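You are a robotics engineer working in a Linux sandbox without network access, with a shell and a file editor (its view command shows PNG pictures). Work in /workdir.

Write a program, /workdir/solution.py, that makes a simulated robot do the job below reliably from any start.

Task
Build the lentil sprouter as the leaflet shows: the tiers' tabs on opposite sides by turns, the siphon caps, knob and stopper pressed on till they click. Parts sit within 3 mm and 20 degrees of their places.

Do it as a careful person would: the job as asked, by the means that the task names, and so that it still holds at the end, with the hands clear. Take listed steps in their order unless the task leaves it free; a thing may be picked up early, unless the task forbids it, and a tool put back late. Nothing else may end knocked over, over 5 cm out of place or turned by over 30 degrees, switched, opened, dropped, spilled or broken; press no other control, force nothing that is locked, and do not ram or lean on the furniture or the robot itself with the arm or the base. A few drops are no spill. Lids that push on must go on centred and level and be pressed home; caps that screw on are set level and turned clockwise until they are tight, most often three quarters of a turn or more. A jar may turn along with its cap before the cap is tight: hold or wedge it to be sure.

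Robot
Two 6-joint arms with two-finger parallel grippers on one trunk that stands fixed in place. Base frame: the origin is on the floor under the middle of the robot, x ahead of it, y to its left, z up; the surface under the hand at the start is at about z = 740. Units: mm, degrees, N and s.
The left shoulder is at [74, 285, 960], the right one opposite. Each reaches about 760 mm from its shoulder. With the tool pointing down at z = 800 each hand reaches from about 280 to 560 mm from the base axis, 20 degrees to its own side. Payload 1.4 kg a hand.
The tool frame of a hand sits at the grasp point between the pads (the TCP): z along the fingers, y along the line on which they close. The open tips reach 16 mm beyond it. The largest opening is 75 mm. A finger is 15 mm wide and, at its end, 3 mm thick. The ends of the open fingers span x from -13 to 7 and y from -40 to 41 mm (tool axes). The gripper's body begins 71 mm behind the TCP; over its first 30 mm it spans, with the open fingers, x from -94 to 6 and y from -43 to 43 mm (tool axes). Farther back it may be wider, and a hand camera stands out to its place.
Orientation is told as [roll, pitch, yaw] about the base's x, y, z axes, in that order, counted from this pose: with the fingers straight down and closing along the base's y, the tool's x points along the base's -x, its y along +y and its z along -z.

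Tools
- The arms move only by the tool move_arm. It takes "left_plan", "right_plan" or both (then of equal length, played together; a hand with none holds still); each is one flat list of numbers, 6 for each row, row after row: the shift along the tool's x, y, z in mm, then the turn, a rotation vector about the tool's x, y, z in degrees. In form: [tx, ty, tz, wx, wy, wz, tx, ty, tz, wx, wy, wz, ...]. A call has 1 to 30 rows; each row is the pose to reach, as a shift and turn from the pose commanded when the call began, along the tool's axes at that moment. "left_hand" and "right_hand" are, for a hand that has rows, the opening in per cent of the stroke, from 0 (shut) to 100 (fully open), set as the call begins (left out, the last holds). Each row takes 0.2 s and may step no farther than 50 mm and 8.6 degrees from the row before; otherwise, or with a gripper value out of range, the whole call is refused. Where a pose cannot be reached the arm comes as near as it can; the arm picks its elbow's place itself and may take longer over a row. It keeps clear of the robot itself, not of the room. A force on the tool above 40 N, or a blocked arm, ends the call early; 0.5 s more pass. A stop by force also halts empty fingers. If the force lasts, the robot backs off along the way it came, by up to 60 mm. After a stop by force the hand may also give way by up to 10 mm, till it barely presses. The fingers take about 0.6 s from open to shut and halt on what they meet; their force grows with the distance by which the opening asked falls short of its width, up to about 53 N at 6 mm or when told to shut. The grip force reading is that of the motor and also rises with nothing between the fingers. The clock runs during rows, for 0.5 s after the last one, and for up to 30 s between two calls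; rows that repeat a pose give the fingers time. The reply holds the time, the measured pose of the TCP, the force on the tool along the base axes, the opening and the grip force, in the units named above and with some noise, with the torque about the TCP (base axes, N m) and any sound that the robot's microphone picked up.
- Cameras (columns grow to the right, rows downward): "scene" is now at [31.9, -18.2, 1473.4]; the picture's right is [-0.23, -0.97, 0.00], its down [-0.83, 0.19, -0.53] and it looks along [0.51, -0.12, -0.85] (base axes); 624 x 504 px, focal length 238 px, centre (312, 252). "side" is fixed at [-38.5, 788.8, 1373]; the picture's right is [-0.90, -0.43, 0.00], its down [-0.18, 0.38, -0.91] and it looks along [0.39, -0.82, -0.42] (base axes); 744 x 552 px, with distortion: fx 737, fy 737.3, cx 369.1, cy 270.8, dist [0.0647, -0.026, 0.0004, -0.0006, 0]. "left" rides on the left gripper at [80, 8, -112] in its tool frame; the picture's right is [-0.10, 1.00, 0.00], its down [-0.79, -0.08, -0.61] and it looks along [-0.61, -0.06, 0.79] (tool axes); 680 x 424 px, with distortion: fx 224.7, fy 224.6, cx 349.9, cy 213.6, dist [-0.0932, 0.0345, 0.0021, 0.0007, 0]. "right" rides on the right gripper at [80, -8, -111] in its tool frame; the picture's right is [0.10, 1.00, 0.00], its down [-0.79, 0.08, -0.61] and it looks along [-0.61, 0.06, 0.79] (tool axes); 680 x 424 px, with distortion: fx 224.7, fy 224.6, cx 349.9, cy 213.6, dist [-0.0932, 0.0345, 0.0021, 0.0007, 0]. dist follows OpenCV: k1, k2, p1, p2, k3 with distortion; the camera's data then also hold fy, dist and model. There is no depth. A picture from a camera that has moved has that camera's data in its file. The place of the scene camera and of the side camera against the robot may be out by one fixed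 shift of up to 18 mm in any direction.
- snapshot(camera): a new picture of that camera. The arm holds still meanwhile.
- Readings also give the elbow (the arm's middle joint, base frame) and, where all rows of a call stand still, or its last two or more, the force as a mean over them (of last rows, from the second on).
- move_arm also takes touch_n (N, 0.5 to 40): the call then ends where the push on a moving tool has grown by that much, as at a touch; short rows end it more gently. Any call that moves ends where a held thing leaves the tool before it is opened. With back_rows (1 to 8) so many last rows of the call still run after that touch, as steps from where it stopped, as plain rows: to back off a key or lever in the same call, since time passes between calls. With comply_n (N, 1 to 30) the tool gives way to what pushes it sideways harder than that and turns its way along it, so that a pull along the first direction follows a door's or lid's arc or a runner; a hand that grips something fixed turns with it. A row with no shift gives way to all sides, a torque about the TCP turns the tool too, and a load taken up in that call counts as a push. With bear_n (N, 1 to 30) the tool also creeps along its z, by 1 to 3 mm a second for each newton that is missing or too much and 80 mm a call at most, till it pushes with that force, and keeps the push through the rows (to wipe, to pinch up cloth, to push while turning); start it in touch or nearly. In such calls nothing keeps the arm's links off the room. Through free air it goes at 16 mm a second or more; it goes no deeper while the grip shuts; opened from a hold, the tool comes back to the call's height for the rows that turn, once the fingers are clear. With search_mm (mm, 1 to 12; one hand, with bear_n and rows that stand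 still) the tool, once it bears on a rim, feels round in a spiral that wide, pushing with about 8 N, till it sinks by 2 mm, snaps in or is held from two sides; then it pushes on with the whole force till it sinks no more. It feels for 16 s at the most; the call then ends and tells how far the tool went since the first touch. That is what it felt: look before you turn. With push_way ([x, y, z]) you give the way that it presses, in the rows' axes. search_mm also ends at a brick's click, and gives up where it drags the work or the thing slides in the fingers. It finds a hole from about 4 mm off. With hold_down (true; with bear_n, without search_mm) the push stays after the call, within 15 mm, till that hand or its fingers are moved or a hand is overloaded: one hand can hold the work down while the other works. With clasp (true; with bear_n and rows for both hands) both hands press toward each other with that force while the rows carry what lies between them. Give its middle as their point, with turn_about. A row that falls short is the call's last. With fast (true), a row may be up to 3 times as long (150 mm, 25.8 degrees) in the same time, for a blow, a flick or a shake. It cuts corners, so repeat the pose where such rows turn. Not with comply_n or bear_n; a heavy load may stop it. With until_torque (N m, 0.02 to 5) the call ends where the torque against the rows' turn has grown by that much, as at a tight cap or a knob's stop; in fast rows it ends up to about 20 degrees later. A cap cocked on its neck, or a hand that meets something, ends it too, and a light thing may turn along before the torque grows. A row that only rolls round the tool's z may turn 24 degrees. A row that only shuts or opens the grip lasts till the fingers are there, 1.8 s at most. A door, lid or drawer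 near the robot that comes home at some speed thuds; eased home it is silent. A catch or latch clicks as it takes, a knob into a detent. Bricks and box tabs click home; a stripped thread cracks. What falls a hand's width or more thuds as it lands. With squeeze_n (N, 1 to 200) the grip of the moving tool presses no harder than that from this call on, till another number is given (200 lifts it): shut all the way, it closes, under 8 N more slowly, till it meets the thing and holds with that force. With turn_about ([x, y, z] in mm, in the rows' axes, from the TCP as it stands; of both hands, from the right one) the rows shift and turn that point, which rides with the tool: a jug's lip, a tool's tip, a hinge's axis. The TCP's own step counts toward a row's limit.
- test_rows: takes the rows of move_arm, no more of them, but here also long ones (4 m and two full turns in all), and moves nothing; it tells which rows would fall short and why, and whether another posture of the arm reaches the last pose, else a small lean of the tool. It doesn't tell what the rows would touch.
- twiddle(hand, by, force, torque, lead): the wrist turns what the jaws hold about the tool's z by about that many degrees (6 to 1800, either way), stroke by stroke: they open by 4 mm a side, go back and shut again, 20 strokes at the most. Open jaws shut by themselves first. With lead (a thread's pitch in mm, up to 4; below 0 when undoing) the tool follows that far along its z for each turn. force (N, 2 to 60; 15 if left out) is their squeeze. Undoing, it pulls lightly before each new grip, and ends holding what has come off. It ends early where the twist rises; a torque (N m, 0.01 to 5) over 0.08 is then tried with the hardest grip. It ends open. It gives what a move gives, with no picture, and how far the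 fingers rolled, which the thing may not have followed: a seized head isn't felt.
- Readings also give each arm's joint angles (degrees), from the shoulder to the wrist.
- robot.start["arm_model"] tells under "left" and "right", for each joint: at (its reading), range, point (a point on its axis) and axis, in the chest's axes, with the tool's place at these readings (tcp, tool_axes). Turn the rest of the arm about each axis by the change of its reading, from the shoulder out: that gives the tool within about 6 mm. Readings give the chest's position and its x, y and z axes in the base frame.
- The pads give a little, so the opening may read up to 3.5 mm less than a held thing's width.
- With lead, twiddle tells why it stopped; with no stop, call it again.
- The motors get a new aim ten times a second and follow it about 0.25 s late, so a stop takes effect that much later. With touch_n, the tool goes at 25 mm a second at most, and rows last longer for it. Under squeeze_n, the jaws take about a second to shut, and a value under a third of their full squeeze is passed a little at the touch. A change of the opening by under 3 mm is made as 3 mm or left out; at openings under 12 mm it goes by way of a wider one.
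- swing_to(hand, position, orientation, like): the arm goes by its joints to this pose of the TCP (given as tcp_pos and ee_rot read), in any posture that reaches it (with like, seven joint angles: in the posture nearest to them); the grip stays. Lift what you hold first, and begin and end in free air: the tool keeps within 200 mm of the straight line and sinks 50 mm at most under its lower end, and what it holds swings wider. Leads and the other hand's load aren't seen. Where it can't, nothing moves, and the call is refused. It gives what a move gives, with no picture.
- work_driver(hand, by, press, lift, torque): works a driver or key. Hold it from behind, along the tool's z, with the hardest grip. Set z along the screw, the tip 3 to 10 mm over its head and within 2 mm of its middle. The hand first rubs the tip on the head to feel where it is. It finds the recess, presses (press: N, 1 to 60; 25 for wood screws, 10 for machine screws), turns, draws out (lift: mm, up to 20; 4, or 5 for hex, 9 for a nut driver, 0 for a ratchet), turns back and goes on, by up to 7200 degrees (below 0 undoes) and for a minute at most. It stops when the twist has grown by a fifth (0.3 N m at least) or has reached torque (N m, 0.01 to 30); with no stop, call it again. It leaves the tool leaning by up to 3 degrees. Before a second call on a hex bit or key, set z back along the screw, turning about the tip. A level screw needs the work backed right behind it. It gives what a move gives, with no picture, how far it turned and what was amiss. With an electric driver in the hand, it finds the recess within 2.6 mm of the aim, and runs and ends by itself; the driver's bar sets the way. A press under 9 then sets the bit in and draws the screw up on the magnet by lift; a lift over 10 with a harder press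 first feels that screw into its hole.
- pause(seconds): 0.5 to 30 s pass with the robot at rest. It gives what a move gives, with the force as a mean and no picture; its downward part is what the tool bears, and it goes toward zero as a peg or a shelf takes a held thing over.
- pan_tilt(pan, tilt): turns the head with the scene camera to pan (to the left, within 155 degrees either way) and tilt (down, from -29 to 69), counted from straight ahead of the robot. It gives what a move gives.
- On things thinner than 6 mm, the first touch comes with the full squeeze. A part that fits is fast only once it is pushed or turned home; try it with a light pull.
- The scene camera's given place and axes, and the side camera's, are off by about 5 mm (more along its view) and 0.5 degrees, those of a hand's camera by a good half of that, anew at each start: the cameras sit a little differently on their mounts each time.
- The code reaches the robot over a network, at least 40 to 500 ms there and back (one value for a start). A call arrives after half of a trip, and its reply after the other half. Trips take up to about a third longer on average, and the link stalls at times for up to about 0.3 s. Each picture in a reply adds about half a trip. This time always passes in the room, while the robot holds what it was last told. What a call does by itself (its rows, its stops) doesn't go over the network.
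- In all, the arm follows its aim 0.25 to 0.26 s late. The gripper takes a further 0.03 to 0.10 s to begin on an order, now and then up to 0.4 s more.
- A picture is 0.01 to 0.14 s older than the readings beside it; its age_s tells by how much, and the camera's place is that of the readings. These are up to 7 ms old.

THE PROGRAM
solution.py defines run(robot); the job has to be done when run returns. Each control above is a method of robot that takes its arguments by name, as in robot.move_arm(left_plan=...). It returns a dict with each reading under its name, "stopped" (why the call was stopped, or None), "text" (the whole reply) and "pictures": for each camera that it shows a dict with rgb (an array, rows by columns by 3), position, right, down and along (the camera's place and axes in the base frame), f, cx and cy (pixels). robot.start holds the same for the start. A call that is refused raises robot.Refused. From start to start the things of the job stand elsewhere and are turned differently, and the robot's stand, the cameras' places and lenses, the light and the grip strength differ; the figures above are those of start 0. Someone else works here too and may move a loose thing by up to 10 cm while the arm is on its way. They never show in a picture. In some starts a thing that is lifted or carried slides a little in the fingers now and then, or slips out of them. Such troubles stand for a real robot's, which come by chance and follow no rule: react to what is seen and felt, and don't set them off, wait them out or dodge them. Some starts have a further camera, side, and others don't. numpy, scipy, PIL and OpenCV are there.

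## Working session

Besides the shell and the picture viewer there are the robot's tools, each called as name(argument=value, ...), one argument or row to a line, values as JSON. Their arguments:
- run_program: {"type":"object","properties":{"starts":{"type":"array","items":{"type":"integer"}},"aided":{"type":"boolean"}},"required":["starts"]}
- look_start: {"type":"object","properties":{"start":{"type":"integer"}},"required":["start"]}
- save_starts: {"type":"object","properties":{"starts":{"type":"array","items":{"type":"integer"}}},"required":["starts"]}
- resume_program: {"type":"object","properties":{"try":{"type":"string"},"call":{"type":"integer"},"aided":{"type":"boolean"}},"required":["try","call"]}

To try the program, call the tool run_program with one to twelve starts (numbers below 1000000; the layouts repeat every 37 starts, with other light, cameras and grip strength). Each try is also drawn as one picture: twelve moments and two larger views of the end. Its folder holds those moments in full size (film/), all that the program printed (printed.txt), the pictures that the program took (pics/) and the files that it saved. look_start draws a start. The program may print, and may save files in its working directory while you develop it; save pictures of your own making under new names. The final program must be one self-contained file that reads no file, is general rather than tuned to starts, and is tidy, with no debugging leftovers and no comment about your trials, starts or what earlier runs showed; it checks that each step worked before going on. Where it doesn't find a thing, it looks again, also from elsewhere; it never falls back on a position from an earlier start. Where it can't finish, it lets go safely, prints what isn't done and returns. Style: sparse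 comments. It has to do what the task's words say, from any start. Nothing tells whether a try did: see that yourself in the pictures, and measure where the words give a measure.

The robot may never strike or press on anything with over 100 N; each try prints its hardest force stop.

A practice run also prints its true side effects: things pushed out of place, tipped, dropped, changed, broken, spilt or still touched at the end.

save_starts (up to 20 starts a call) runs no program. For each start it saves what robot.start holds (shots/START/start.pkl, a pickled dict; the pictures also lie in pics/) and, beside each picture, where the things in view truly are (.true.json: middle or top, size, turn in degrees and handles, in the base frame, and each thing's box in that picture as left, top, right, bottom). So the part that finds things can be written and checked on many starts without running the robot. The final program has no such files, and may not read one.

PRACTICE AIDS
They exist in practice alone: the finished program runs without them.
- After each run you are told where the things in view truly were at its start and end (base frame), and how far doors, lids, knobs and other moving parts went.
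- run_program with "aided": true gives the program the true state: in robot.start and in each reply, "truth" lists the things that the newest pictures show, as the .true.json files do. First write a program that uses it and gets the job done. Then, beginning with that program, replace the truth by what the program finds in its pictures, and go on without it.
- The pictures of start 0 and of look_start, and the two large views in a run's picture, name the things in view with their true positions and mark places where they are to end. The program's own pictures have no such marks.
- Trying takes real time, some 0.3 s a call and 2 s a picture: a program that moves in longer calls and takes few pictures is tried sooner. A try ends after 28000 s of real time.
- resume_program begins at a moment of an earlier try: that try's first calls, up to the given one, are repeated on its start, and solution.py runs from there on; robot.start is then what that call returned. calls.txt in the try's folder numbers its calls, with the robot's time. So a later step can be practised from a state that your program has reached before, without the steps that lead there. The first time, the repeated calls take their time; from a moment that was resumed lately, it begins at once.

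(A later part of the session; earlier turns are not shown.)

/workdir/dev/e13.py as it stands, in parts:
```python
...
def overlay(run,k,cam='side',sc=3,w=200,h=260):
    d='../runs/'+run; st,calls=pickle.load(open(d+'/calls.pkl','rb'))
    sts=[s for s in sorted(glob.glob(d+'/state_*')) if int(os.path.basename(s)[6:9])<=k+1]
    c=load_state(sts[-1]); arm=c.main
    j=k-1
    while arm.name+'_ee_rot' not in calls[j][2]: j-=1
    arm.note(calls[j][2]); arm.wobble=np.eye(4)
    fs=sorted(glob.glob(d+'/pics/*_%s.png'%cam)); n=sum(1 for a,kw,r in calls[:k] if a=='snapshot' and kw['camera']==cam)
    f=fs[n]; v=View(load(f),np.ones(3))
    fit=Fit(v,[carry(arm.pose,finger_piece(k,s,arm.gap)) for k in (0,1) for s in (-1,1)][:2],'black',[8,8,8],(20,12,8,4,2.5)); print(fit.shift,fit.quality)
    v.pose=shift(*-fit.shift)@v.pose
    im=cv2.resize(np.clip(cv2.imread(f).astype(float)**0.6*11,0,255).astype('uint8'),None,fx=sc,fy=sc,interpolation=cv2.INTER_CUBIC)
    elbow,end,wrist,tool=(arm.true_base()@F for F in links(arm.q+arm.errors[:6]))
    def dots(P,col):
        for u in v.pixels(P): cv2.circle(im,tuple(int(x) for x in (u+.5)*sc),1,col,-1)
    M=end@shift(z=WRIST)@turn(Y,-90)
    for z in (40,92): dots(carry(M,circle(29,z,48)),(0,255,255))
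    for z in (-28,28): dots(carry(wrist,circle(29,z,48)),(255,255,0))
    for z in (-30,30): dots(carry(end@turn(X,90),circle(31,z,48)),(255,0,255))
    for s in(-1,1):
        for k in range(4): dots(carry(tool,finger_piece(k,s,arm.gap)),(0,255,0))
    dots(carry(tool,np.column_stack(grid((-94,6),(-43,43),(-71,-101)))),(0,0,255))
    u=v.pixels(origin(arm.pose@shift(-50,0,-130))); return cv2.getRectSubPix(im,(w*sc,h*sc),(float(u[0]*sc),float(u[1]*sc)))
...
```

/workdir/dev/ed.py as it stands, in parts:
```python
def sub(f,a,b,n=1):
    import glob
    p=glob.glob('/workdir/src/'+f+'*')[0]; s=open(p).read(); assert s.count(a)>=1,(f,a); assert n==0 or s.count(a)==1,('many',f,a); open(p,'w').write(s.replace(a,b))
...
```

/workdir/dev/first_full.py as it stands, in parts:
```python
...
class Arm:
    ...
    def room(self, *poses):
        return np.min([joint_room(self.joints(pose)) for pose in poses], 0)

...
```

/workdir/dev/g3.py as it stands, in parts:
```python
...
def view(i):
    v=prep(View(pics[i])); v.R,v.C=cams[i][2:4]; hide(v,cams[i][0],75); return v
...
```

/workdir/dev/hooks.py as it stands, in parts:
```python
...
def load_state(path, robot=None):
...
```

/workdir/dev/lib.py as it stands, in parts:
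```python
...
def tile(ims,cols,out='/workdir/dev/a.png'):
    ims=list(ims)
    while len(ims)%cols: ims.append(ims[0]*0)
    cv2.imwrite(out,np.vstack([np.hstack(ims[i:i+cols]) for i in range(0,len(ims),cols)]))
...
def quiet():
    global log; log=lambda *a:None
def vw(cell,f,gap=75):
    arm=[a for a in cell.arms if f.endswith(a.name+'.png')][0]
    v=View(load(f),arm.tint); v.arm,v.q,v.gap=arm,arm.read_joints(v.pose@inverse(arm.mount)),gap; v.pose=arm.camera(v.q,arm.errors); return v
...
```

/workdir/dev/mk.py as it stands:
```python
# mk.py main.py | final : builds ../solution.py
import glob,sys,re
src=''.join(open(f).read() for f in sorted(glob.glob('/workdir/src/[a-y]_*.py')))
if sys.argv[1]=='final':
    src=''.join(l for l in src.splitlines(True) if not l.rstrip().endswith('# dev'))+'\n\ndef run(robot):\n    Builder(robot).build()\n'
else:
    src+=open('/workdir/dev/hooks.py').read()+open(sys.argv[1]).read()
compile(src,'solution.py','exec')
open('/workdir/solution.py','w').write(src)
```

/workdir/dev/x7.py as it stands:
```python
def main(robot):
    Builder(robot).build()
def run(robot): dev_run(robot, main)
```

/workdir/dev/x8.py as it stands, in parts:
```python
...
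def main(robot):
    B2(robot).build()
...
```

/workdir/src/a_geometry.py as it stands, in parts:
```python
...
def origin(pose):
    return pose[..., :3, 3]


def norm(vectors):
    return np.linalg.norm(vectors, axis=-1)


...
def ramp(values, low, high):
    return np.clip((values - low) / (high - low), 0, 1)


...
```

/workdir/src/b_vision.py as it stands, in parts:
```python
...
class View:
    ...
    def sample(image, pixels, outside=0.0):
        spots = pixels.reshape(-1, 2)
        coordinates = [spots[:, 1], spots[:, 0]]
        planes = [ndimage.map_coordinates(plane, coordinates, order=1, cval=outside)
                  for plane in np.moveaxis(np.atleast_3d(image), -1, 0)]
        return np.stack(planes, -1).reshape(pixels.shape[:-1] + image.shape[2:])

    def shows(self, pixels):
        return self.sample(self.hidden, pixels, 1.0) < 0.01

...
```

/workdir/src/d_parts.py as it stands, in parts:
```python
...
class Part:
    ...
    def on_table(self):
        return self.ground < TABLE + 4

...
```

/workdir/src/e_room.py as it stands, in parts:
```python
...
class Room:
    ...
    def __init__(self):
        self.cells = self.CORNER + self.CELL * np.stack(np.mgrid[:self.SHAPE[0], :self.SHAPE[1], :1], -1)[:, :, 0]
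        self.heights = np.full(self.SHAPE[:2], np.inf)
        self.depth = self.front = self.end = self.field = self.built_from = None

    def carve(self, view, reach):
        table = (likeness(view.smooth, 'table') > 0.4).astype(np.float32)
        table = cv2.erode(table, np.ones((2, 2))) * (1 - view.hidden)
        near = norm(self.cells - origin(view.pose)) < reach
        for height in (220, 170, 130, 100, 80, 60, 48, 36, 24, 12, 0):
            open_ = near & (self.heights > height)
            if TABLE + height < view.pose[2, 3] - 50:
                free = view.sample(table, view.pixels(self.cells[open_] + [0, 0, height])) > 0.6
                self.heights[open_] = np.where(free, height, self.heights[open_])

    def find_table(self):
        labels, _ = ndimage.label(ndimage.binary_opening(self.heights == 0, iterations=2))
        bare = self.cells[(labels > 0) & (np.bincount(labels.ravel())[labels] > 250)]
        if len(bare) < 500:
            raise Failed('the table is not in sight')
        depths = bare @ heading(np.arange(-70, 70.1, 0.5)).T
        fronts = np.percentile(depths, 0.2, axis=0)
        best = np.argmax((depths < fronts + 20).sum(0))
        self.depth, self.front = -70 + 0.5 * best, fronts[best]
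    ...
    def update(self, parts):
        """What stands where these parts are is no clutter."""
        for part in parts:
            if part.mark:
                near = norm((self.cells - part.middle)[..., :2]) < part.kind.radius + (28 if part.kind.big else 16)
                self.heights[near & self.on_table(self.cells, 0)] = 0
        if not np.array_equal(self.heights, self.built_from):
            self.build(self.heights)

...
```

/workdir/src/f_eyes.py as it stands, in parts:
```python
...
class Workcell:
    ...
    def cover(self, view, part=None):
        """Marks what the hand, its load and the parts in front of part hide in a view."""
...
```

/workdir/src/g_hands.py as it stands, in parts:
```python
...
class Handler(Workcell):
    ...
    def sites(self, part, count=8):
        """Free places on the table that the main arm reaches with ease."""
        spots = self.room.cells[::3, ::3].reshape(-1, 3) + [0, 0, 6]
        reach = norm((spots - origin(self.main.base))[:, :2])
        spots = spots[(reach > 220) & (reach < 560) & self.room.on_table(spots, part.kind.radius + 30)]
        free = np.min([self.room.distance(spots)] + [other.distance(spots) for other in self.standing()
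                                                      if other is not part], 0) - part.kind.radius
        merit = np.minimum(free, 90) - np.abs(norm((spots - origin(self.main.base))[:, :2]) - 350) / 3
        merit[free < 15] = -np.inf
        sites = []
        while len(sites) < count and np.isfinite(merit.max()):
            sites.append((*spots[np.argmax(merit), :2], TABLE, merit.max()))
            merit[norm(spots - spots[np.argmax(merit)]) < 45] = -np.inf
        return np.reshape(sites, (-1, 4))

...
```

```bash
cd /workdir/src; cat h_build.py; cat /workdir/dev/hm.py; cat /workdir/dev/lib.py
```

```text
# ---------------------------------------------------------------- the job

TRIES = 6
# Push fits: where the foot of the part enters (x, z on what takes it), and how far it then sinks.
FITS = {CAP: (24.0, 29.5, 19.5), KNOB: (0.0, 24.0, 14.0), STOPPER: (35.0, 20.5, 9.0)}


class Builder(Handler):
    def __init__(self, robot):
        super().__init__(robot)
        self.ready, self.troubles, self.doubts = False, 0, []

    def take_stock(self):
        self.get_bearings()
        self.main = self.active = min(self.arms, key=lambda arm: norm(self.bowl.middle - origin(arm.base)))
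        views = self.survey(self.main)
        self.find(views, self.parts)
        if not all(part.mark for part in self.parts):
            views += self.survey(self.main)
            self.find(views, self.parts)
        self.review(views)
        self.room.heights[:] = np.inf
        for view in views:
            self.room.carve(view, 800)
        self.room.find_table()
        self.room.update(self.parts)
        for part in self.parts[1:5]:
            for view in views if part.mark else ():
                self.find_turn(view, part)
        self.ready = True

    def prospects(self, spot):
        """How well each loose part could be taken in its turn, with the stack growing at spot."""
        merits = {}
        for part, height in zip(self.parts[1:], (50, 86, 122, 158, 158, 158, 158, 182, 200)):
            self.parts[0] = Part('stack', Kind(66, height, [(66, 0)], (0, 0, 0)), None)
            self.parts[0].put(shift(*spot))
            if part.mark and not part.built:
                merits[part] = np.clip(self.rate(self.main, part.pose @ holds(part), part).max(), 0, 190)
        self.parts[0] = self.bowl
        return merits

    def make_room(self):
        """Moves away the parts that the stack would shut in as it grows."""
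        for part, merit in self.prospects(self.bowl.spot).items():
            if merit < 130 and part.mark and self.rate(self.main, part.pose @ holds(part), part).max() > merit + 30:
                log('make room', part.name, merit)  # dev
                self.locate(part)
                self.rearrange(part)

    def place_bowl(self):
        """Brings the bowl nearer if it stands where the arm is too stretched for fine work."""
        arm, bowl = self.main, self.bowl
        self.locate(bowl)

        def strain(spot):
            return 1.5 * max(norm((spot - origin(arm.base))[:2]) - 460, 0)

        def worth(spot):
            return sum(self.prospects(spot).values()) - strain(spot)

        if strain(bowl.spot) > 100:
            spots = self.sites(bowl)[:, :3]
            gains = np.array([worth(spot) for spot in spots]) - worth(bowl.spot)
            log('bowl sites', spots, gains)  # dev
            if (gains > 60).any():
                targets, costs = shift(*spots[gains > 60].T) @ bowl.attitude, -gains[gains > 60]
                merit, hold = self.choose(arm, bowl, targets, costs)
                if np.isfinite(merit):
                    self.take(arm, bowl, hold)
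                    self.set_down(arm, self.aim(arm, targets, costs))
                    self.locate(bowl)
        bowl.built = True

    def hover(self, seats, costs, back=0.0):
        """Holds the load over the best of the seats on the stack's top part, and sees that this is still there."""
        arm, top = self.main, self.stack[-1]
        for _ in range(3):
            before = shift(*top.mark.point)
            seat = self.aim(arm, before @ seats, costs)
            tool = seat @ inverse(arm.grip)
            above = lifted(shift(*-back * heading(bearing(tool[:3, 0]))) @ tool, RISE)
            self.travel(arm, above, then=tool)
            view = self.look(arm)
            if top.seen is not view:
                if not self.inspect(arm, top):
                    raise Failed(f'the {top.name} is not in sight')
                if norm(top.mark.point - origin(before)) < 3:
                    self.travel(arm, above, then=tool)
                    view = self.look(arm)
            if norm(top.mark.point - origin(before)) < 8:
                self.measure_load(arm, view)
                return shift(*top.mark.point) @ inverse(before) @ seat, view
        raise Failed('the stack does not stay in its place')

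    def find_way_in(self, entry, sink, play):
        """Pokes about entry, always where the opening is likeliest to be, until the held part sinks in."""
        arm = self.main
        arm.clicked = False
        big, pokes = arm.held.kind.big, np.zeros((0, 3))
        offsets = np.column_stack(grid(np.arange(-7, 7.1, 0.5), np.arange(-7, 7.1, 0.5), [0]))
        chance = np.exp(-norm(offsets) / 1.2)
        covers = norm(offsets[:, None] - offsets) < play
        for attempt in range(12):
            goal = shift(*offsets[np.argmax(covers @ chance)]) @ entry @ inverse(arm.grip)
            for height in (13, 8, 4):
                if height < arm.pose[2, 3] - goal[2, 3] + 4:
                    arm.go(lifted(goal, height), 6)
            arm.lower(lifted(goal, -sink - 3), 4, 2)
            reached = origin(arm.pose @ arm.grip - entry)
            if -4 < reached[2] < -0.8 and not big:
                arm.lower(lifted(arm.pose, -sink - 3), 10, 2)
                reached = origin(arm.pose @ arm.grip - entry)
            log('poke', offsets[np.argmax(covers @ chance)], reached)  # dev
            pokes = np.vstack([pokes, reached])
            # The shallowest poke tells how high the rim truly is.
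            inside = pokes[:, 2] < (min(attempt / 2 - 2.5, -1) if big else np.clip(pokes[:, 2].max(), 0, 6) - 5)
            if inside[-1] or arm.clicked:
                return
            chance = np.exp(-norm(offsets) / 1.2)
            for poke, went_in in zip(pokes, inside):
                chance *= np.where(norm((offsets - poke)[:, :2]) < play, 5 if went_in else 0.15, 1)
            arm.go(lifted(arm.pose, max(9 - reached[2], 5)))
        raise Failed(f'the {arm.held.name} does not go in')

    def straighten(self, middle):
        """Nested parts have play: slides the top one, whose middle this is, toward the bowl's axis."""
        arm = self.main
        way = (self.bowl.mark.point - middle) * [1, 1, 0]
        goal = shift(*way * min(1, 3 / (norm(way) + 1e-9))) @ arm.pose
        for _ in range(3):
            if norm(origin(arm.pose - goal)[:2]) > 0.7:
                arm.go(goal)
        log('straighten', way, origin(arm.pose - goal))  # dev

    def is_nested(self, part, seat):
        if norm(part.mark.point - origin(seat)) > 10:
            return False
        self.cover(part.seen, part)
        fit = fit_part(part.seen, part, part.pose, (3, 3, 3, 3, 3))
        miss = origin(fit.motion @ part.pose - seat)
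        log('nested', miss, 'tilt', fit.tilt, 'q %.2f' % fit.quality, 'yaw %.1f of %.1f' % (part.yaw, bearing(seat[:3, 0]))); side(self, part.name, self.stack[-1].name, 'bowl')  # dev
        highest = miss[2] + part.kind.radius * norm((fit.motion @ part.pose)[:2, 2])
        return highest < 3.6 and norm(miss) < 4.5 and abs(wrap(part.yaw - bearing(seat[:3, 0]))) < 7

    def stack_on(self, part):
        arm, beneath = self.main, self.stack[-1]
        yaw = self.room.depth - 90 if beneath is self.bowl else beneath.yaw + (0 if part is self.lid else 180)
        place = shift(z=beneath.kind.height - NEST) @ turn(Z, yaw)
        # Where the wrist can't turn far enough, the part is set on at another turn and taken again.
        seats, costs = place @ turn(Z, TURNS), np.where(TURNS == 0, 0, 100 + np.abs(TURNS))
        if not self.troubles:
            self.make_room()
        for _ in range(7):
            self.locate(part)
            if self.is_nested(part, shift(*beneath.mark.point) @ place):
                part.built = True
                return self.stack.append(part)
            if self.fetch(part, seats, costs):
                seat, _ = self.hover(seats, costs)
                save_state(self, 'over_' + part.name.split()[0])  # dev
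                self.find_way_in(lifted(seat, NEST), NEST, 2.0)
                self.straighten(origin(arm.pose @ arm.grip))
                seat[:2, 3] = self.let_go(arm)[:2, 3]
                part.put(seat, 3, 0.5)
                arm.rise(RISE)
        raise Failed(f'the {part.name} does not sit right')

    def press_on(self, part):
        base = self.stack[-1]
        x, z, sink = FITS[part.kind]
        for _ in range(7):
            self.locate(part)
            if part.upright and not part.on_table and norm((part.mark.point - origin(base.pose @ shift(x)))[:2]) < 4.5:
                if not any(self.press_top(part) for _ in range(3)):
                    self.doubts.append(f'the {part.name} was pressed hard, but no click was heard')
                part.built = True
            elif self.fetch(part, base.attitude @ shift(x, 0, z - sink) @ turn(Z, TURNS), 0 * TURNS):
                self.push_in(part)
            if part.built:
                side(self, part.name, base.name)  # dev
                return
        raise Failed(f'the {part.name} does not click on')

    def push_in(self, part):
        arm, base = self.main, self.stack[-1]
        x, z, sink = FITS[part.kind]
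        seat, view = self.hover(base.attitude @ shift(x, 0, z - sink) @ turn(Z, TURNS), 0 * TURNS, 8)
        hole = self.find_turn(view, base) if part.kind is CAP else None
        entry = lifted(seat, sink)
        log('entry', None if hole is None else hole - origin(base.pose @ shift(x, 0, z)))  # dev
        entry[:3, 3] = origin(base.pose @ shift(x, 0, z)) if hole is None else hole
        self.entry = entry; save_state(self, 'over_' + part.name.split()[-1])  # dev
        self.find_way_in(entry, sink, 1.5)
        if not arm.clicked:
            arm.push(30, sink)
        log('pushed', arm.clicked, origin(arm.pose @ arm.grip - entry))  # dev
        part.built = arm.clicked
        if part.built:
            self.straighten(base.mark.point + origin(arm.pose @ arm.grip - entry))
        slid = (self.let_go(arm) - entry)[:3, 3] * [1, 1, 0]
        base.put(base.pose, 2, 0.4)
        part.put(shift(*slid - [0, 0, sink]) @ entry, 3, 3)
        arm.rise(RISE)

    def press_top(self, part):
        """Presses a part home with the shut fingertips; tells whether it clicked."""
        arm, top = self.main, origin(part.pose @ shift(z=part.kind.height))
        yaw, lean = grid(TURNS, np.arange(0, 51, 5))
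        # A leaning finger touches with its front corner.
        poses = tool_pose(top, yaw, lean) @ shift(-1 - 5.5 * ramp(lean, 0, 5), 0, -TIP)
        room = self.clearance(arm, lifted(poses, -3), 0, [part])
        merit = 15 * np.minimum(room, 8) + 20 * np.minimum(arm.reach(poses, lifted(poses, RISE)), 5) - lean
        goal = poses[np.argmax(merit - self.bad_luck(poses))]
        self.travel(arm, lifted(goal, RISE), 0, then=goal)
        self.look(arm)
        arm.go(lifted(goal, 20))
        arm.clicked = False
        arm.lower(lifted(goal, -12), 4, 2)
        arm.push(34, FITS[part.kind][2])
        log('pressed top', arm.clicked, origin(arm.pose - goal))  # dev
        arm.go(lifted(arm.pose, 30), 8)
        return arm.clicked

    def add_cap(self):
        """Takes first a cap that has gone astray, lest it be built in, or else the one nearest the growing stack."""
        def leisure(cap):
            return norm(cap.spot - self.bowl.spot) - 40 * cap.lying - 1000 * (not cap.on_table) if cap.mark else -np.inf

        self.press_on(min((cap for cap in self.caps if not cap.built), key=leisure))

    def free_hand(self):
        """Backs off from what the hand was doing, and puts down what it holds."""
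        arm = self.active
        if not arm.held and arm.gap < 30:
            arm.set_gap(30)
        if self.clearance(arm, arm.pose, arm.gap) < 25 or arm.pose[2, 3] < TABLE + 90:
            arm.rise(RISE)
        if arm.held:
            upright = (arm.pose @ arm.grip)[2, 2] > 0.9
            self.set_down(arm, self.aim(arm, *self.table_targets(arm.held, upright)))

    def withdraw(self):
        self.free_hand()
        self.park(self.active)

    def attempt(self, step):
        """Tries a step, and counts how often in a row something has gone wrong."""
        try:
            if self.troubles:
                self.free_hand()
            step()
            self.troubles = 0
        except (Failed, ValueError, cv2.error) as trouble:
            print(f'Trouble: {trouble}.')
            log('TROUBLE', trouble, '' if isinstance(trouble, Failed) else traceback.format_exc()); side(self, *[p.name for p in self.parts if not p.mark], 'xx')  # dev
            self.troubles += 1
            if self.last_goal is not None:
                self.bad_goals.append(self.last_goal)
        return not self.troubles

    def to_do(self):
        """The steps that are left, in the leaflet's order."""
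        steps = [('finding the parts', self.take_stock, self.ready),
                 ('placing the bowl', self.place_bowl, self.bowl.built)]
        caps = sum(cap.built for cap in self.caps)
        for count, tier in enumerate(self.tiers):
            steps += [(f'stacking the {tier.name}', partial(self.stack_on, tier), tier.built),
                      (f'pressing a cap into the {tier.name}', self.add_cap, caps > count)]
        steps += [('putting the lid on', partial(self.stack_on, self.lid), self.lid.built)]
        steps += [(f'pressing the {part.name} on', partial(self.press_on, part), part.built)
                  for part in (self.knob, self.stopper)]
        return {name: step for name, step, done in steps if not done}

    def build(self):
        for _ in range(40):
            if not self.to_do() or self.troubles >= TRIES:
                break
            name = next(iter(self.to_do()))  # dev
            self.attempt(next(iter(self.to_do().values())))
            if not self.troubles: log('DONE', name); save_state(self, 'done%d' % (11 - len(self.to_do())))  # dev
        if not any(self.attempt(self.withdraw) for _ in range(TRIES)):
            print('The hand could not be drawn back.')
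        for doubt in self.doubts:
            print(f'Not sure: {doubt}.')
        print(f"Not done: {', '.join(self.to_do())}." if self.to_do() else 'The sprouter is built.')
exec(open('/workdir/dev/lib.py').read())
quiet()
ims=[]
for r in sys.argv[1:]:
    c=load_state(glob.glob('/workdir/runs/%s/state*done1.pkl'%r)[0])
    h=np.minimum(c.room.heights,100)[40:140,25:215]
    im=cv2.applyColorMap((h*2.5).astype('uint8'),cv2.COLORMAP_JET)[::-1,::-1]
    ims.append(cv2.resize(im,None,fx=4,fy=4,interpolation=cv2.INTER_NEAREST))
tile(ims,2)
import glob,os,pickle,sys
for f in sorted(glob.glob('/workdir/src/[a-y]_*.py')): exec(compile(open(f).read(),f,'exec'))
np.set_printoptions(precision=2,suppress=True,linewidth=200)
import json
def load(f):
    p=json.load(open(f[:-4]+'.json')); p['rgb']=cv2.imread(f)[:,:,::-1].copy(); return p
def show(v,pts=(),box=None,sc=3,gain=150,rot=True,txt=''):
    im=np.clip(v.rgb[:,:,::-1]*gain,0,255).astype('uint8'); im=cv2.resize(im,None,fx=sc,fy=sc,interpolation=cv2.INTER_CUBIC)
    for k,c in enumerate(pts):
        c=np.asarray(c)
        if len(c)==0: continue
        if c.shape[-1]==3: c=v.pixels(c)
        for p in (c+0.5)*sc: cv2.circle(im,(int(p[0]),int(p[1])),1,[(255,255,0),(255,0,255),(0,255,255),(255,255,255)][k%4],-1 if sc>2 else 1)
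    if box is not None:
        u,w,h=box; im=cv2.getRectSubPix(im,(int(w*sc),int(h*sc)),(float(np.clip(u[0],0,680)*sc),float(np.clip(u[1],0,424)*sc)))
    im=im[::-1,::-1].copy() if rot else im
    cv2.putText(im,txt,(3,14),0,.5,(255,255,255)); return im
def tile(ims,cols,out='/workdir/dev/a.png'):
    ims=list(ims)
    while len(ims)%cols: ims.append(ims[0]*0)
    cv2.imwrite(out,np.vstack([np.hstack(ims[i:i+cols]) for i in range(0,len(ims),cols)]))
def log(*a): print(*a)
def true_feet(things):
    out={}
    for t in things:
        n=t['name']; c=np.array(t['centre'],float); c[2]=t['foot_top_z'][0]
        k=[k for k in ('green','yellow','orange spr','bowl','sprouter lid','siphon','knob','stopper') if k in n]
        if not k: continue
        k={'orange spr':'orange','sprouter lid':'lid','siphon':'cap'}.get(k[-1],k[-1])
        if 'tier' in n: c-=10*heading(t['yaw'])
        out.setdefault(k,[]).append((c,t['yaw'],t['tilt']))
    return out
_log=log
exec(open('/workdir/dev/hooks.py').read()); log=_log
def quiet():
    global log; log=lambda *a:None
def vw(cell,f,gap=75):
    arm=[a for a in cell.arms if f.endswith(a.name+'.png')][0]
    v=View(load(f),arm.tint); v.arm,v.q,v.gap=arm,arm.read_joints(v.pose@inverse(arm.mount)),gap; v.pose=arm.camera(v.q,arm.errors); return v
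def state_view(path):
    """The state and the hand picture taken last before it."""
    c=load_state(glob.glob('/workdir/runs/'+path+'*')[0]); arm=c.main; d=os.path.dirname(glob.glob('/workdir/runs/'+path+'*')[0])
    best=min(sorted(glob.glob(d+'/pics/*_%s.json'%arm.name)),key=lambda g:norm(np.array(json.load(open(g))['position'])-origin(arm.read@arm.mount)))
    v=vw(c,best[:-5]+'.png',arm.gap); v.pose=arm.pose@from_twist(arm.errors[12:])@arm.mount; v.file=best
    return c,arm,v
def pic_at(run,call):
    """The picture file of a snapshot call (1-based, as in the log)."""
    d=sorted(glob.glob('/workdir/runs/%s*'%run))[0]; st,calls=pickle.load(open(d+'/calls.pkl','rb'))
    first=int(open(d+'/out.txt').readline().split()[0]); n,kw,r=calls[call-1-(first if first>3 else 0)]; cam=kw['camera']; p=np.array(r['pictures'][cam]['position'])
    fs=[g for g in sorted(glob.glob(d+'/pics/*_%s.json'%cam)) if norm(np.array(json.load(open(g))['position'])-p)<0.06 and int(os.path.basename(g)[:3])>=call]
    return fs[0][:-5]+'.png'
def crops(run,calls,box=(330,215,200,150),sc=3,cols=2):
    ims=[]
    for k in calls:
        f=pic_at(run,k); im=cv2.getRectSubPix(cv2.imread(f),box[2:],box[:2])[::-1,::-1]; im=cv2.resize(im,None,fx=sc,fy=sc,interpolation=cv2.INTER_CUBIC)
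        cv2.putText(im,'%d %s'%(k,os.path.basename(f)),(3,14),0,.5,(255,255,255)); ims.append(im)
    tile(ims,cols)
```

```bash
cd /workdir/dev; cat ed.py; cat /workdir/src/b_vision.py | sed -n 1,110p; ls /workdir/runs/043_start83/pics | head -30; ls /workdir/runs/043_start83/*.pkl
```

```text
def sub(f,a,b,n=1):
    import glob
    p=glob.glob('/workdir/src/'+f+'*')[0]; s=open(p).read(); assert s.count(a)>=1,(f,a); assert n==0 or s.count(a)==1,('many',f,a); open(p,'w').write(s.replace(a,b))
def between(f,a,b,new):
    """Replaces from the start of a up to (not including) b."""
    import glob
    p=glob.glob('/workdir/src/'+f+'*')[0]; s=open(p).read(); i=s.index(a); j=s.index(b,i+1) if b else len(s); open(p,'w').write(s[:i]+new+s[j:])


# ---------------------------------------------------------------- pictures

def likeness(rgb, colour):
    """How well white-balanced pixels match a named colour, from 0 to 1."""
    red, green, blue = np.moveaxis(rgb, -1, 0)
    light = rgb.max(-1)
    a, b = red - (green + blue) / 2, 0.866 * (green - blue)
    hue, purity = np.degrees(np.arctan2(b, a)), np.hypot(a, b) / (light + 0.05)
    cool = (green - red) / (light + 0.05)
    if colour == 'white':
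        return ramp(cool, 0.12, 0.04) * ramp(purity, 0.4, 0.3) * ramp(light, 0.25, 0.4)
    if colour == 'table':
        return ramp(cool, 0.04, 0.09) * ramp(purity, 0.42, 0.32) * ramp(np.abs(wrap(hue - 130)), 65, 50)
    if colour == 'black':
        return ramp(light, 0.7, 0.45) * ramp(cool, 0.12, 0.06)
    middle, half, pure = {'red': (0, 12.5, 0.3), 'orange': (23, 15, 0.3), 'wood': (35, 20, 0.2),
                          'yellow': (51, 17, 0.28), 'green': (117, 35, 0.35), 'blue': (-140, 42, 0.2)}[colour]
    return ramp(np.abs(wrap(hue - middle)), half + 4, half - 4) * ramp(purity, pure - 0.08, pure + 0.08)


def table_tint(rgb):
    """The gains that balance a camera's colours, taken from the table: the greenest of the common pale colours."""
    smooth = cv2.GaussianBlur(rgb.astype(np.float32), (0, 0), 1.5) + 4
    chroma = np.log(smooth / smooth[..., 1:2])[smooth[..., 1] > 50]
    bins = np.arange(-0.45, 0.105, 0.01)
    counts = ndimage.gaussian_filter(np.histogram2d(chroma[:, 0], chroma[:, 2], (bins, bins))[0], 1.5)
    peaks = (counts == ndimage.maximum_filter(counts, 5)) & (counts > 15)
    if not peaks.any():
        return np.ones(3)
    colours = bins[np.argwhere(peaks)]
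    table = colours[np.argmax(np.log(counts[peaks]) - 15 * colours.sum(1))]
    return np.exp(-np.median(chroma[norm(chroma[:, ::2] - table) < 0.07], 0) - [0.19, 0, 0.12])


class View:
    def __init__(self, picture, tint):
        self.focal = np.array([picture['f'], picture.get('fy', picture['f'])])
        self.centre = np.array([picture['cx'], picture['cy']])
        self.lens = np.array(picture.get('dist', np.zeros(5)), float)
        self.pose = shift(*picture['position'])
        u, _, vt = np.linalg.svd(np.column_stack([picture['right'], picture['down'], picture['along']]))
        self.pose[:3, :3] = u @ vt
        rgb = np.asarray(picture['rgb'], np.float32) * tint.astype(np.float32)
        smooth = cv2.GaussianBlur(rgb, (0, 0), 0.9)
        table = likeness(smooth / 100, 'table') > 0.5
        level = float(np.median(smooth[table][:, 1])) if table.sum() > 500 else 100.0
        self.rgb, self.smooth = rgb / level, smooth / level
        self.hidden = np.zeros(rgb.shape[:2], np.float32)

    def distort(self, flat):
        k1, k2, p1, p2, k3 = self.lens
        x, y = flat[..., 0], flat[..., 1]
        r2 = x * x + y * y
        gain = 1 + r2 * (k1 + r2 * (k2 + r2 * k3))
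        return np.stack([x * gain + 2 * p1 * x * y + p2 * (r2 + 2 * x * x),
                         y * gain + p1 * (r2 + 2 * y * y) + 2 * p2 * x * y], -1)

    def flat(self, points):
        local = (points - origin(self.pose)) @ self.pose[:3, :3]
        return local[..., :2] / np.maximum(local[..., 2:], 0.2 * norm(local)[..., None] + 1e-6)

    def pixels(self, points):
        return np.clip(self.distort(self.flat(points)) * self.focal + self.centre, -3000, 3000)

    @staticmethod
    def sample(image, pixels, outside=0.0):
        spots = pixels.reshape(-1, 2)
        coordinates = [spots[:, 1], spots[:, 0]]
        planes = [ndimage.map_coordinates(plane, coordinates, order=1, cval=outside)
                  for plane in np.moveaxis(np.atleast_3d(image), -1, 0)]
        return np.stack(planes, -1).reshape(pixels.shape[:-1] + image.shape[2:])

    def shows(self, pixels):
        return self.sample(self.hidden, pixels, 1.0) < 0.01

    def match(self, colour, pixels):
        return likeness(self.sample(self.smooth, pixels), colour)

    def outline(self, points, count):
        """Evenly spread points on the outline of a convex body, and its outward normals in the picture."""
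        flat = self.flat(points)
        corners = cv2.convexHull(flat.astype(np.float32), returnPoints=False).ravel()
        corners = np.append(corners, corners[0])
        length = np.append(0, np.cumsum(norm(np.diff(flat[corners], axis=0))))
        places = np.arange(count) * length[-1] / count

        def along(offset):
            return np.stack([np.interp((places + offset) % length[-1], length, c) for c in points[corners].T], -1)

        step = length[-1] / 400
        tangent = self.pixels(along(step)) - self.pixels(along(-step))
        return along(0), tangent[:, ::-1] * [1, -1] / (norm(tangent)[:, None] + 1e-9)

    def hide(self, points, margin):
        hull = cv2.convexHull(self.flat(points).astype(np.float32))[:, 0]
        fine = np.linspace(hull, np.roll(hull, -1, 0), 6, axis=1).reshape(-1, 2)
        polygon = np.round(np.clip(self.distort(fine) * self.focal + self.centre, -3000, 3000)).astype(np.int32)
        cv2.fillPoly(self.hidden, [polygon], 1.0)
        cv2.polylines(self.hidden, [polygon], True, 1.0, 2 * margin + 1)

    def edges(self, pixels, normals, colour, reach, fringe):
        """How far along each normal the colour ends, to a fraction of a pixel, and whether it does.

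        A glossy wall mirrors the room near its outline, so its colour may fade up to fringe pixels early.
        """
        span = 5 + fringe
        steps = np.arange(-2 * reach - 2 * fringe - span - 1, 2 * reach + span + 1.1) / 2
        line = pixels[:, None] + steps[:, None] * normals[:, None]
000_left.json
000_left.png
000_right.json
000_right.png
000_scene.json
000_scene.png
000_side.json
000_side.png
006_scene.json
006_scene.png
010_right.json
010_right.png
013_right.json
013_right.png
018_right.json
018_right.png
021_right.json
021_right.png
025_right.json
025_right.png
028_right.json
028_right.png
032_right.json
032_right.png
036_right.json
036_right.png
040_right.json
040_right.png
042_right.json
042_right.png
/workdir/runs/043_start83/calls.pkl
/workdir/runs/043_start83/state_023_done1.pkl
/workdir/runs/043_start83/state_026_done2.pkl
/workdir/runs/043_start83/state_045_over_green.pkl
/workdir/runs/043_start83/state_056_done3.pkl
/workdir/runs/043_start83/state_161_over_cap.pkl
/workdir/runs/043_start83/state_176_done4.pkl
/workdir/runs/043_start83/state_198_over_yellow.pkl
/workdir/runs/043_start83/state_211_done5.pkl
/workdir/runs/043_start83/state_232_over_cap.pkl
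/workdir/runs/043_start83/state_245_done6.pkl
/workdir/runs/043_start83/state_274_over_orange.pkl
/workdir/runs/043_start83/state_286_done7.pkl
/workdir/runs/043_start83/state_332_over_cap.pkl
/workdir/runs/043_start83/state_344_done8.pkl
/workdir/runs/043_start83/state_359_over_lid.pkl
/workdir/runs/043_start83/state_369_done9.pkl
/workdir/runs/043_start83/state_389_over_knob.pkl
/workdir/runs/043_start83/state_407_done10.pkl
/workdir/runs/043_start83/state_429_over_stopper.pkl
/workdir/runs/043_start83/state_446_done11.pkl
```

```bash
cd /workdir/dev; cp -r /workdir/src /workdir/src_ctx9; cat > e1.py <<'E'
from ed import *
sub('e_',"""        self.heights = np.full(self.SHAPE[:2], np.inf)
        self.depth = self.front""","""        self.heights, self.votes = np.full(self.SHAPE[:2], np.inf), np.zeros(self.SHAPE[:2])
        self.depth = self.front""")
sub('e_',"""                self.heights[open_] = np.where(free, height, self.heights[open_])
""","""                self.heights[open_] = np.where(free, height, self.heights[open_])
        pixels, away = view.pixels(self.cells), origin(view.pose) - self.cells
        weight = view.shows(pixels) * (away[..., 2] / norm(away)) ** 2 / norm(away) ** 2
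        self.votes += weight * (view.sample(table, pixels) - 0.5)

    def bare(self, points):
        \"\"\"How far round points most views show bare table; low things slip through the carving.\"\"\"
        index = np.round((points - self.CORNER)[..., :2] / self.CELL).astype(int)
        return self.CELL * ndimage.distance_transform_edt(self.votes > 0)[index[..., 0], index[..., 1]]
""")
sub('e_',"""                self.heights[near & self.on_table(self.cells, 0)] = 0
""","""                near &= self.on_table(self.cells, 0)
                self.heights[near], self.votes[near] = 0, 1e-6
""")
sub('h_',"        self.room.heights[:] = np.inf\n","        self.room.heights[:], self.room.votes[:] = np.inf, 0\n")
sub('g_',"""        merit[free < 15] = -np.inf
""","""        merit -= 150 * ramp(self.room.bare(spots) - part.kind.radius, 25, 5)
        merit[free < 15] = -np.inf
""")
E
python e1.py
cat > t1.py <<'E'
exec(open('/workdir/dev/lib.py').read())
quiet()
ims=[]
for r in sys.argv[1:]:
    d=glob.glob('/workdir/runs/%s'%r)[0]
    f=glob.glob(d+'/state*done1.pkl')[0]
    c=load_state(f)
    fs=[g for g in sorted(glob.glob(d+'/pics/*_%s.png'%c.main.name))[1:7]]
    R=c.room; R.heights[:]=np.inf; R.votes=np.zeros(R.SHAPE[:2])
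    for g in fs:
        v=vw(c,g); c.cover(v); R.carve(v,800)
    R.update(c.parts)
    h=np.minimum(R.heights,100)
    im=cv2.applyColorMap((h*2.5).astype('uint8'),cv2.COLORMAP_JET)
    im2=np.repeat(((R.votes>0)*200).astype('uint8')[...,None],3,-1)
    for p,col in ((c.caps[0],(0,0,255)),(c.bowl,(255,0,0))):
        for s in c.sites(p):
            i=np.round((s[:2]-R.CORNER[:2])/6).astype(int); im2[i[0],i[1]]=col
    for m in (im,im2): ims.append(cv2.resize(m[40:140,25:215][::-1,::-1],None,fx=4,fy=4,interpolation=cv2.INTER_NEAREST))
tile(ims,2)
E
python t1.py 043_start83 043_start80 043_start81
```

```text
(no output)
```

View /workdir/dev/a.png

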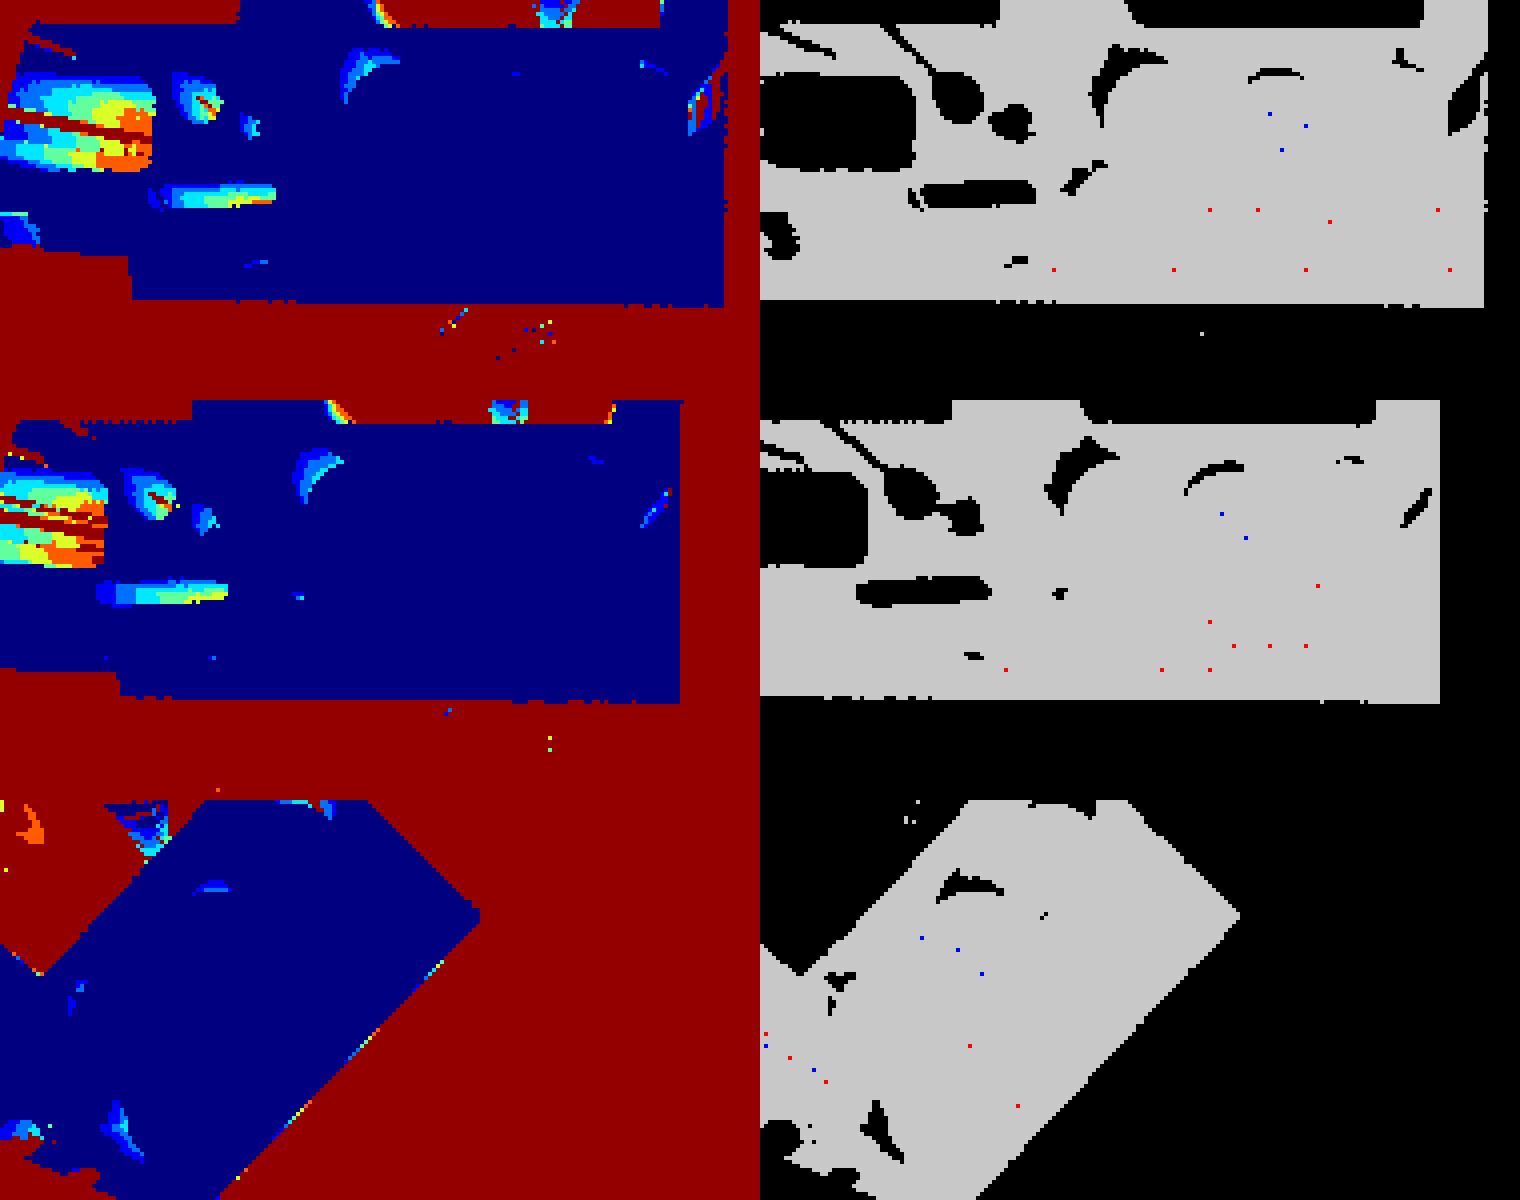

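```bash
cd /workdir/dev; python mk.py x7.py; python unused.py
```

```text
attrs {'entry', 'debug'}
def load_state
def run
def persistent_id
persistent_id {'s'}
def persistent_load
persistent_load {'s'}
undefined set()
```

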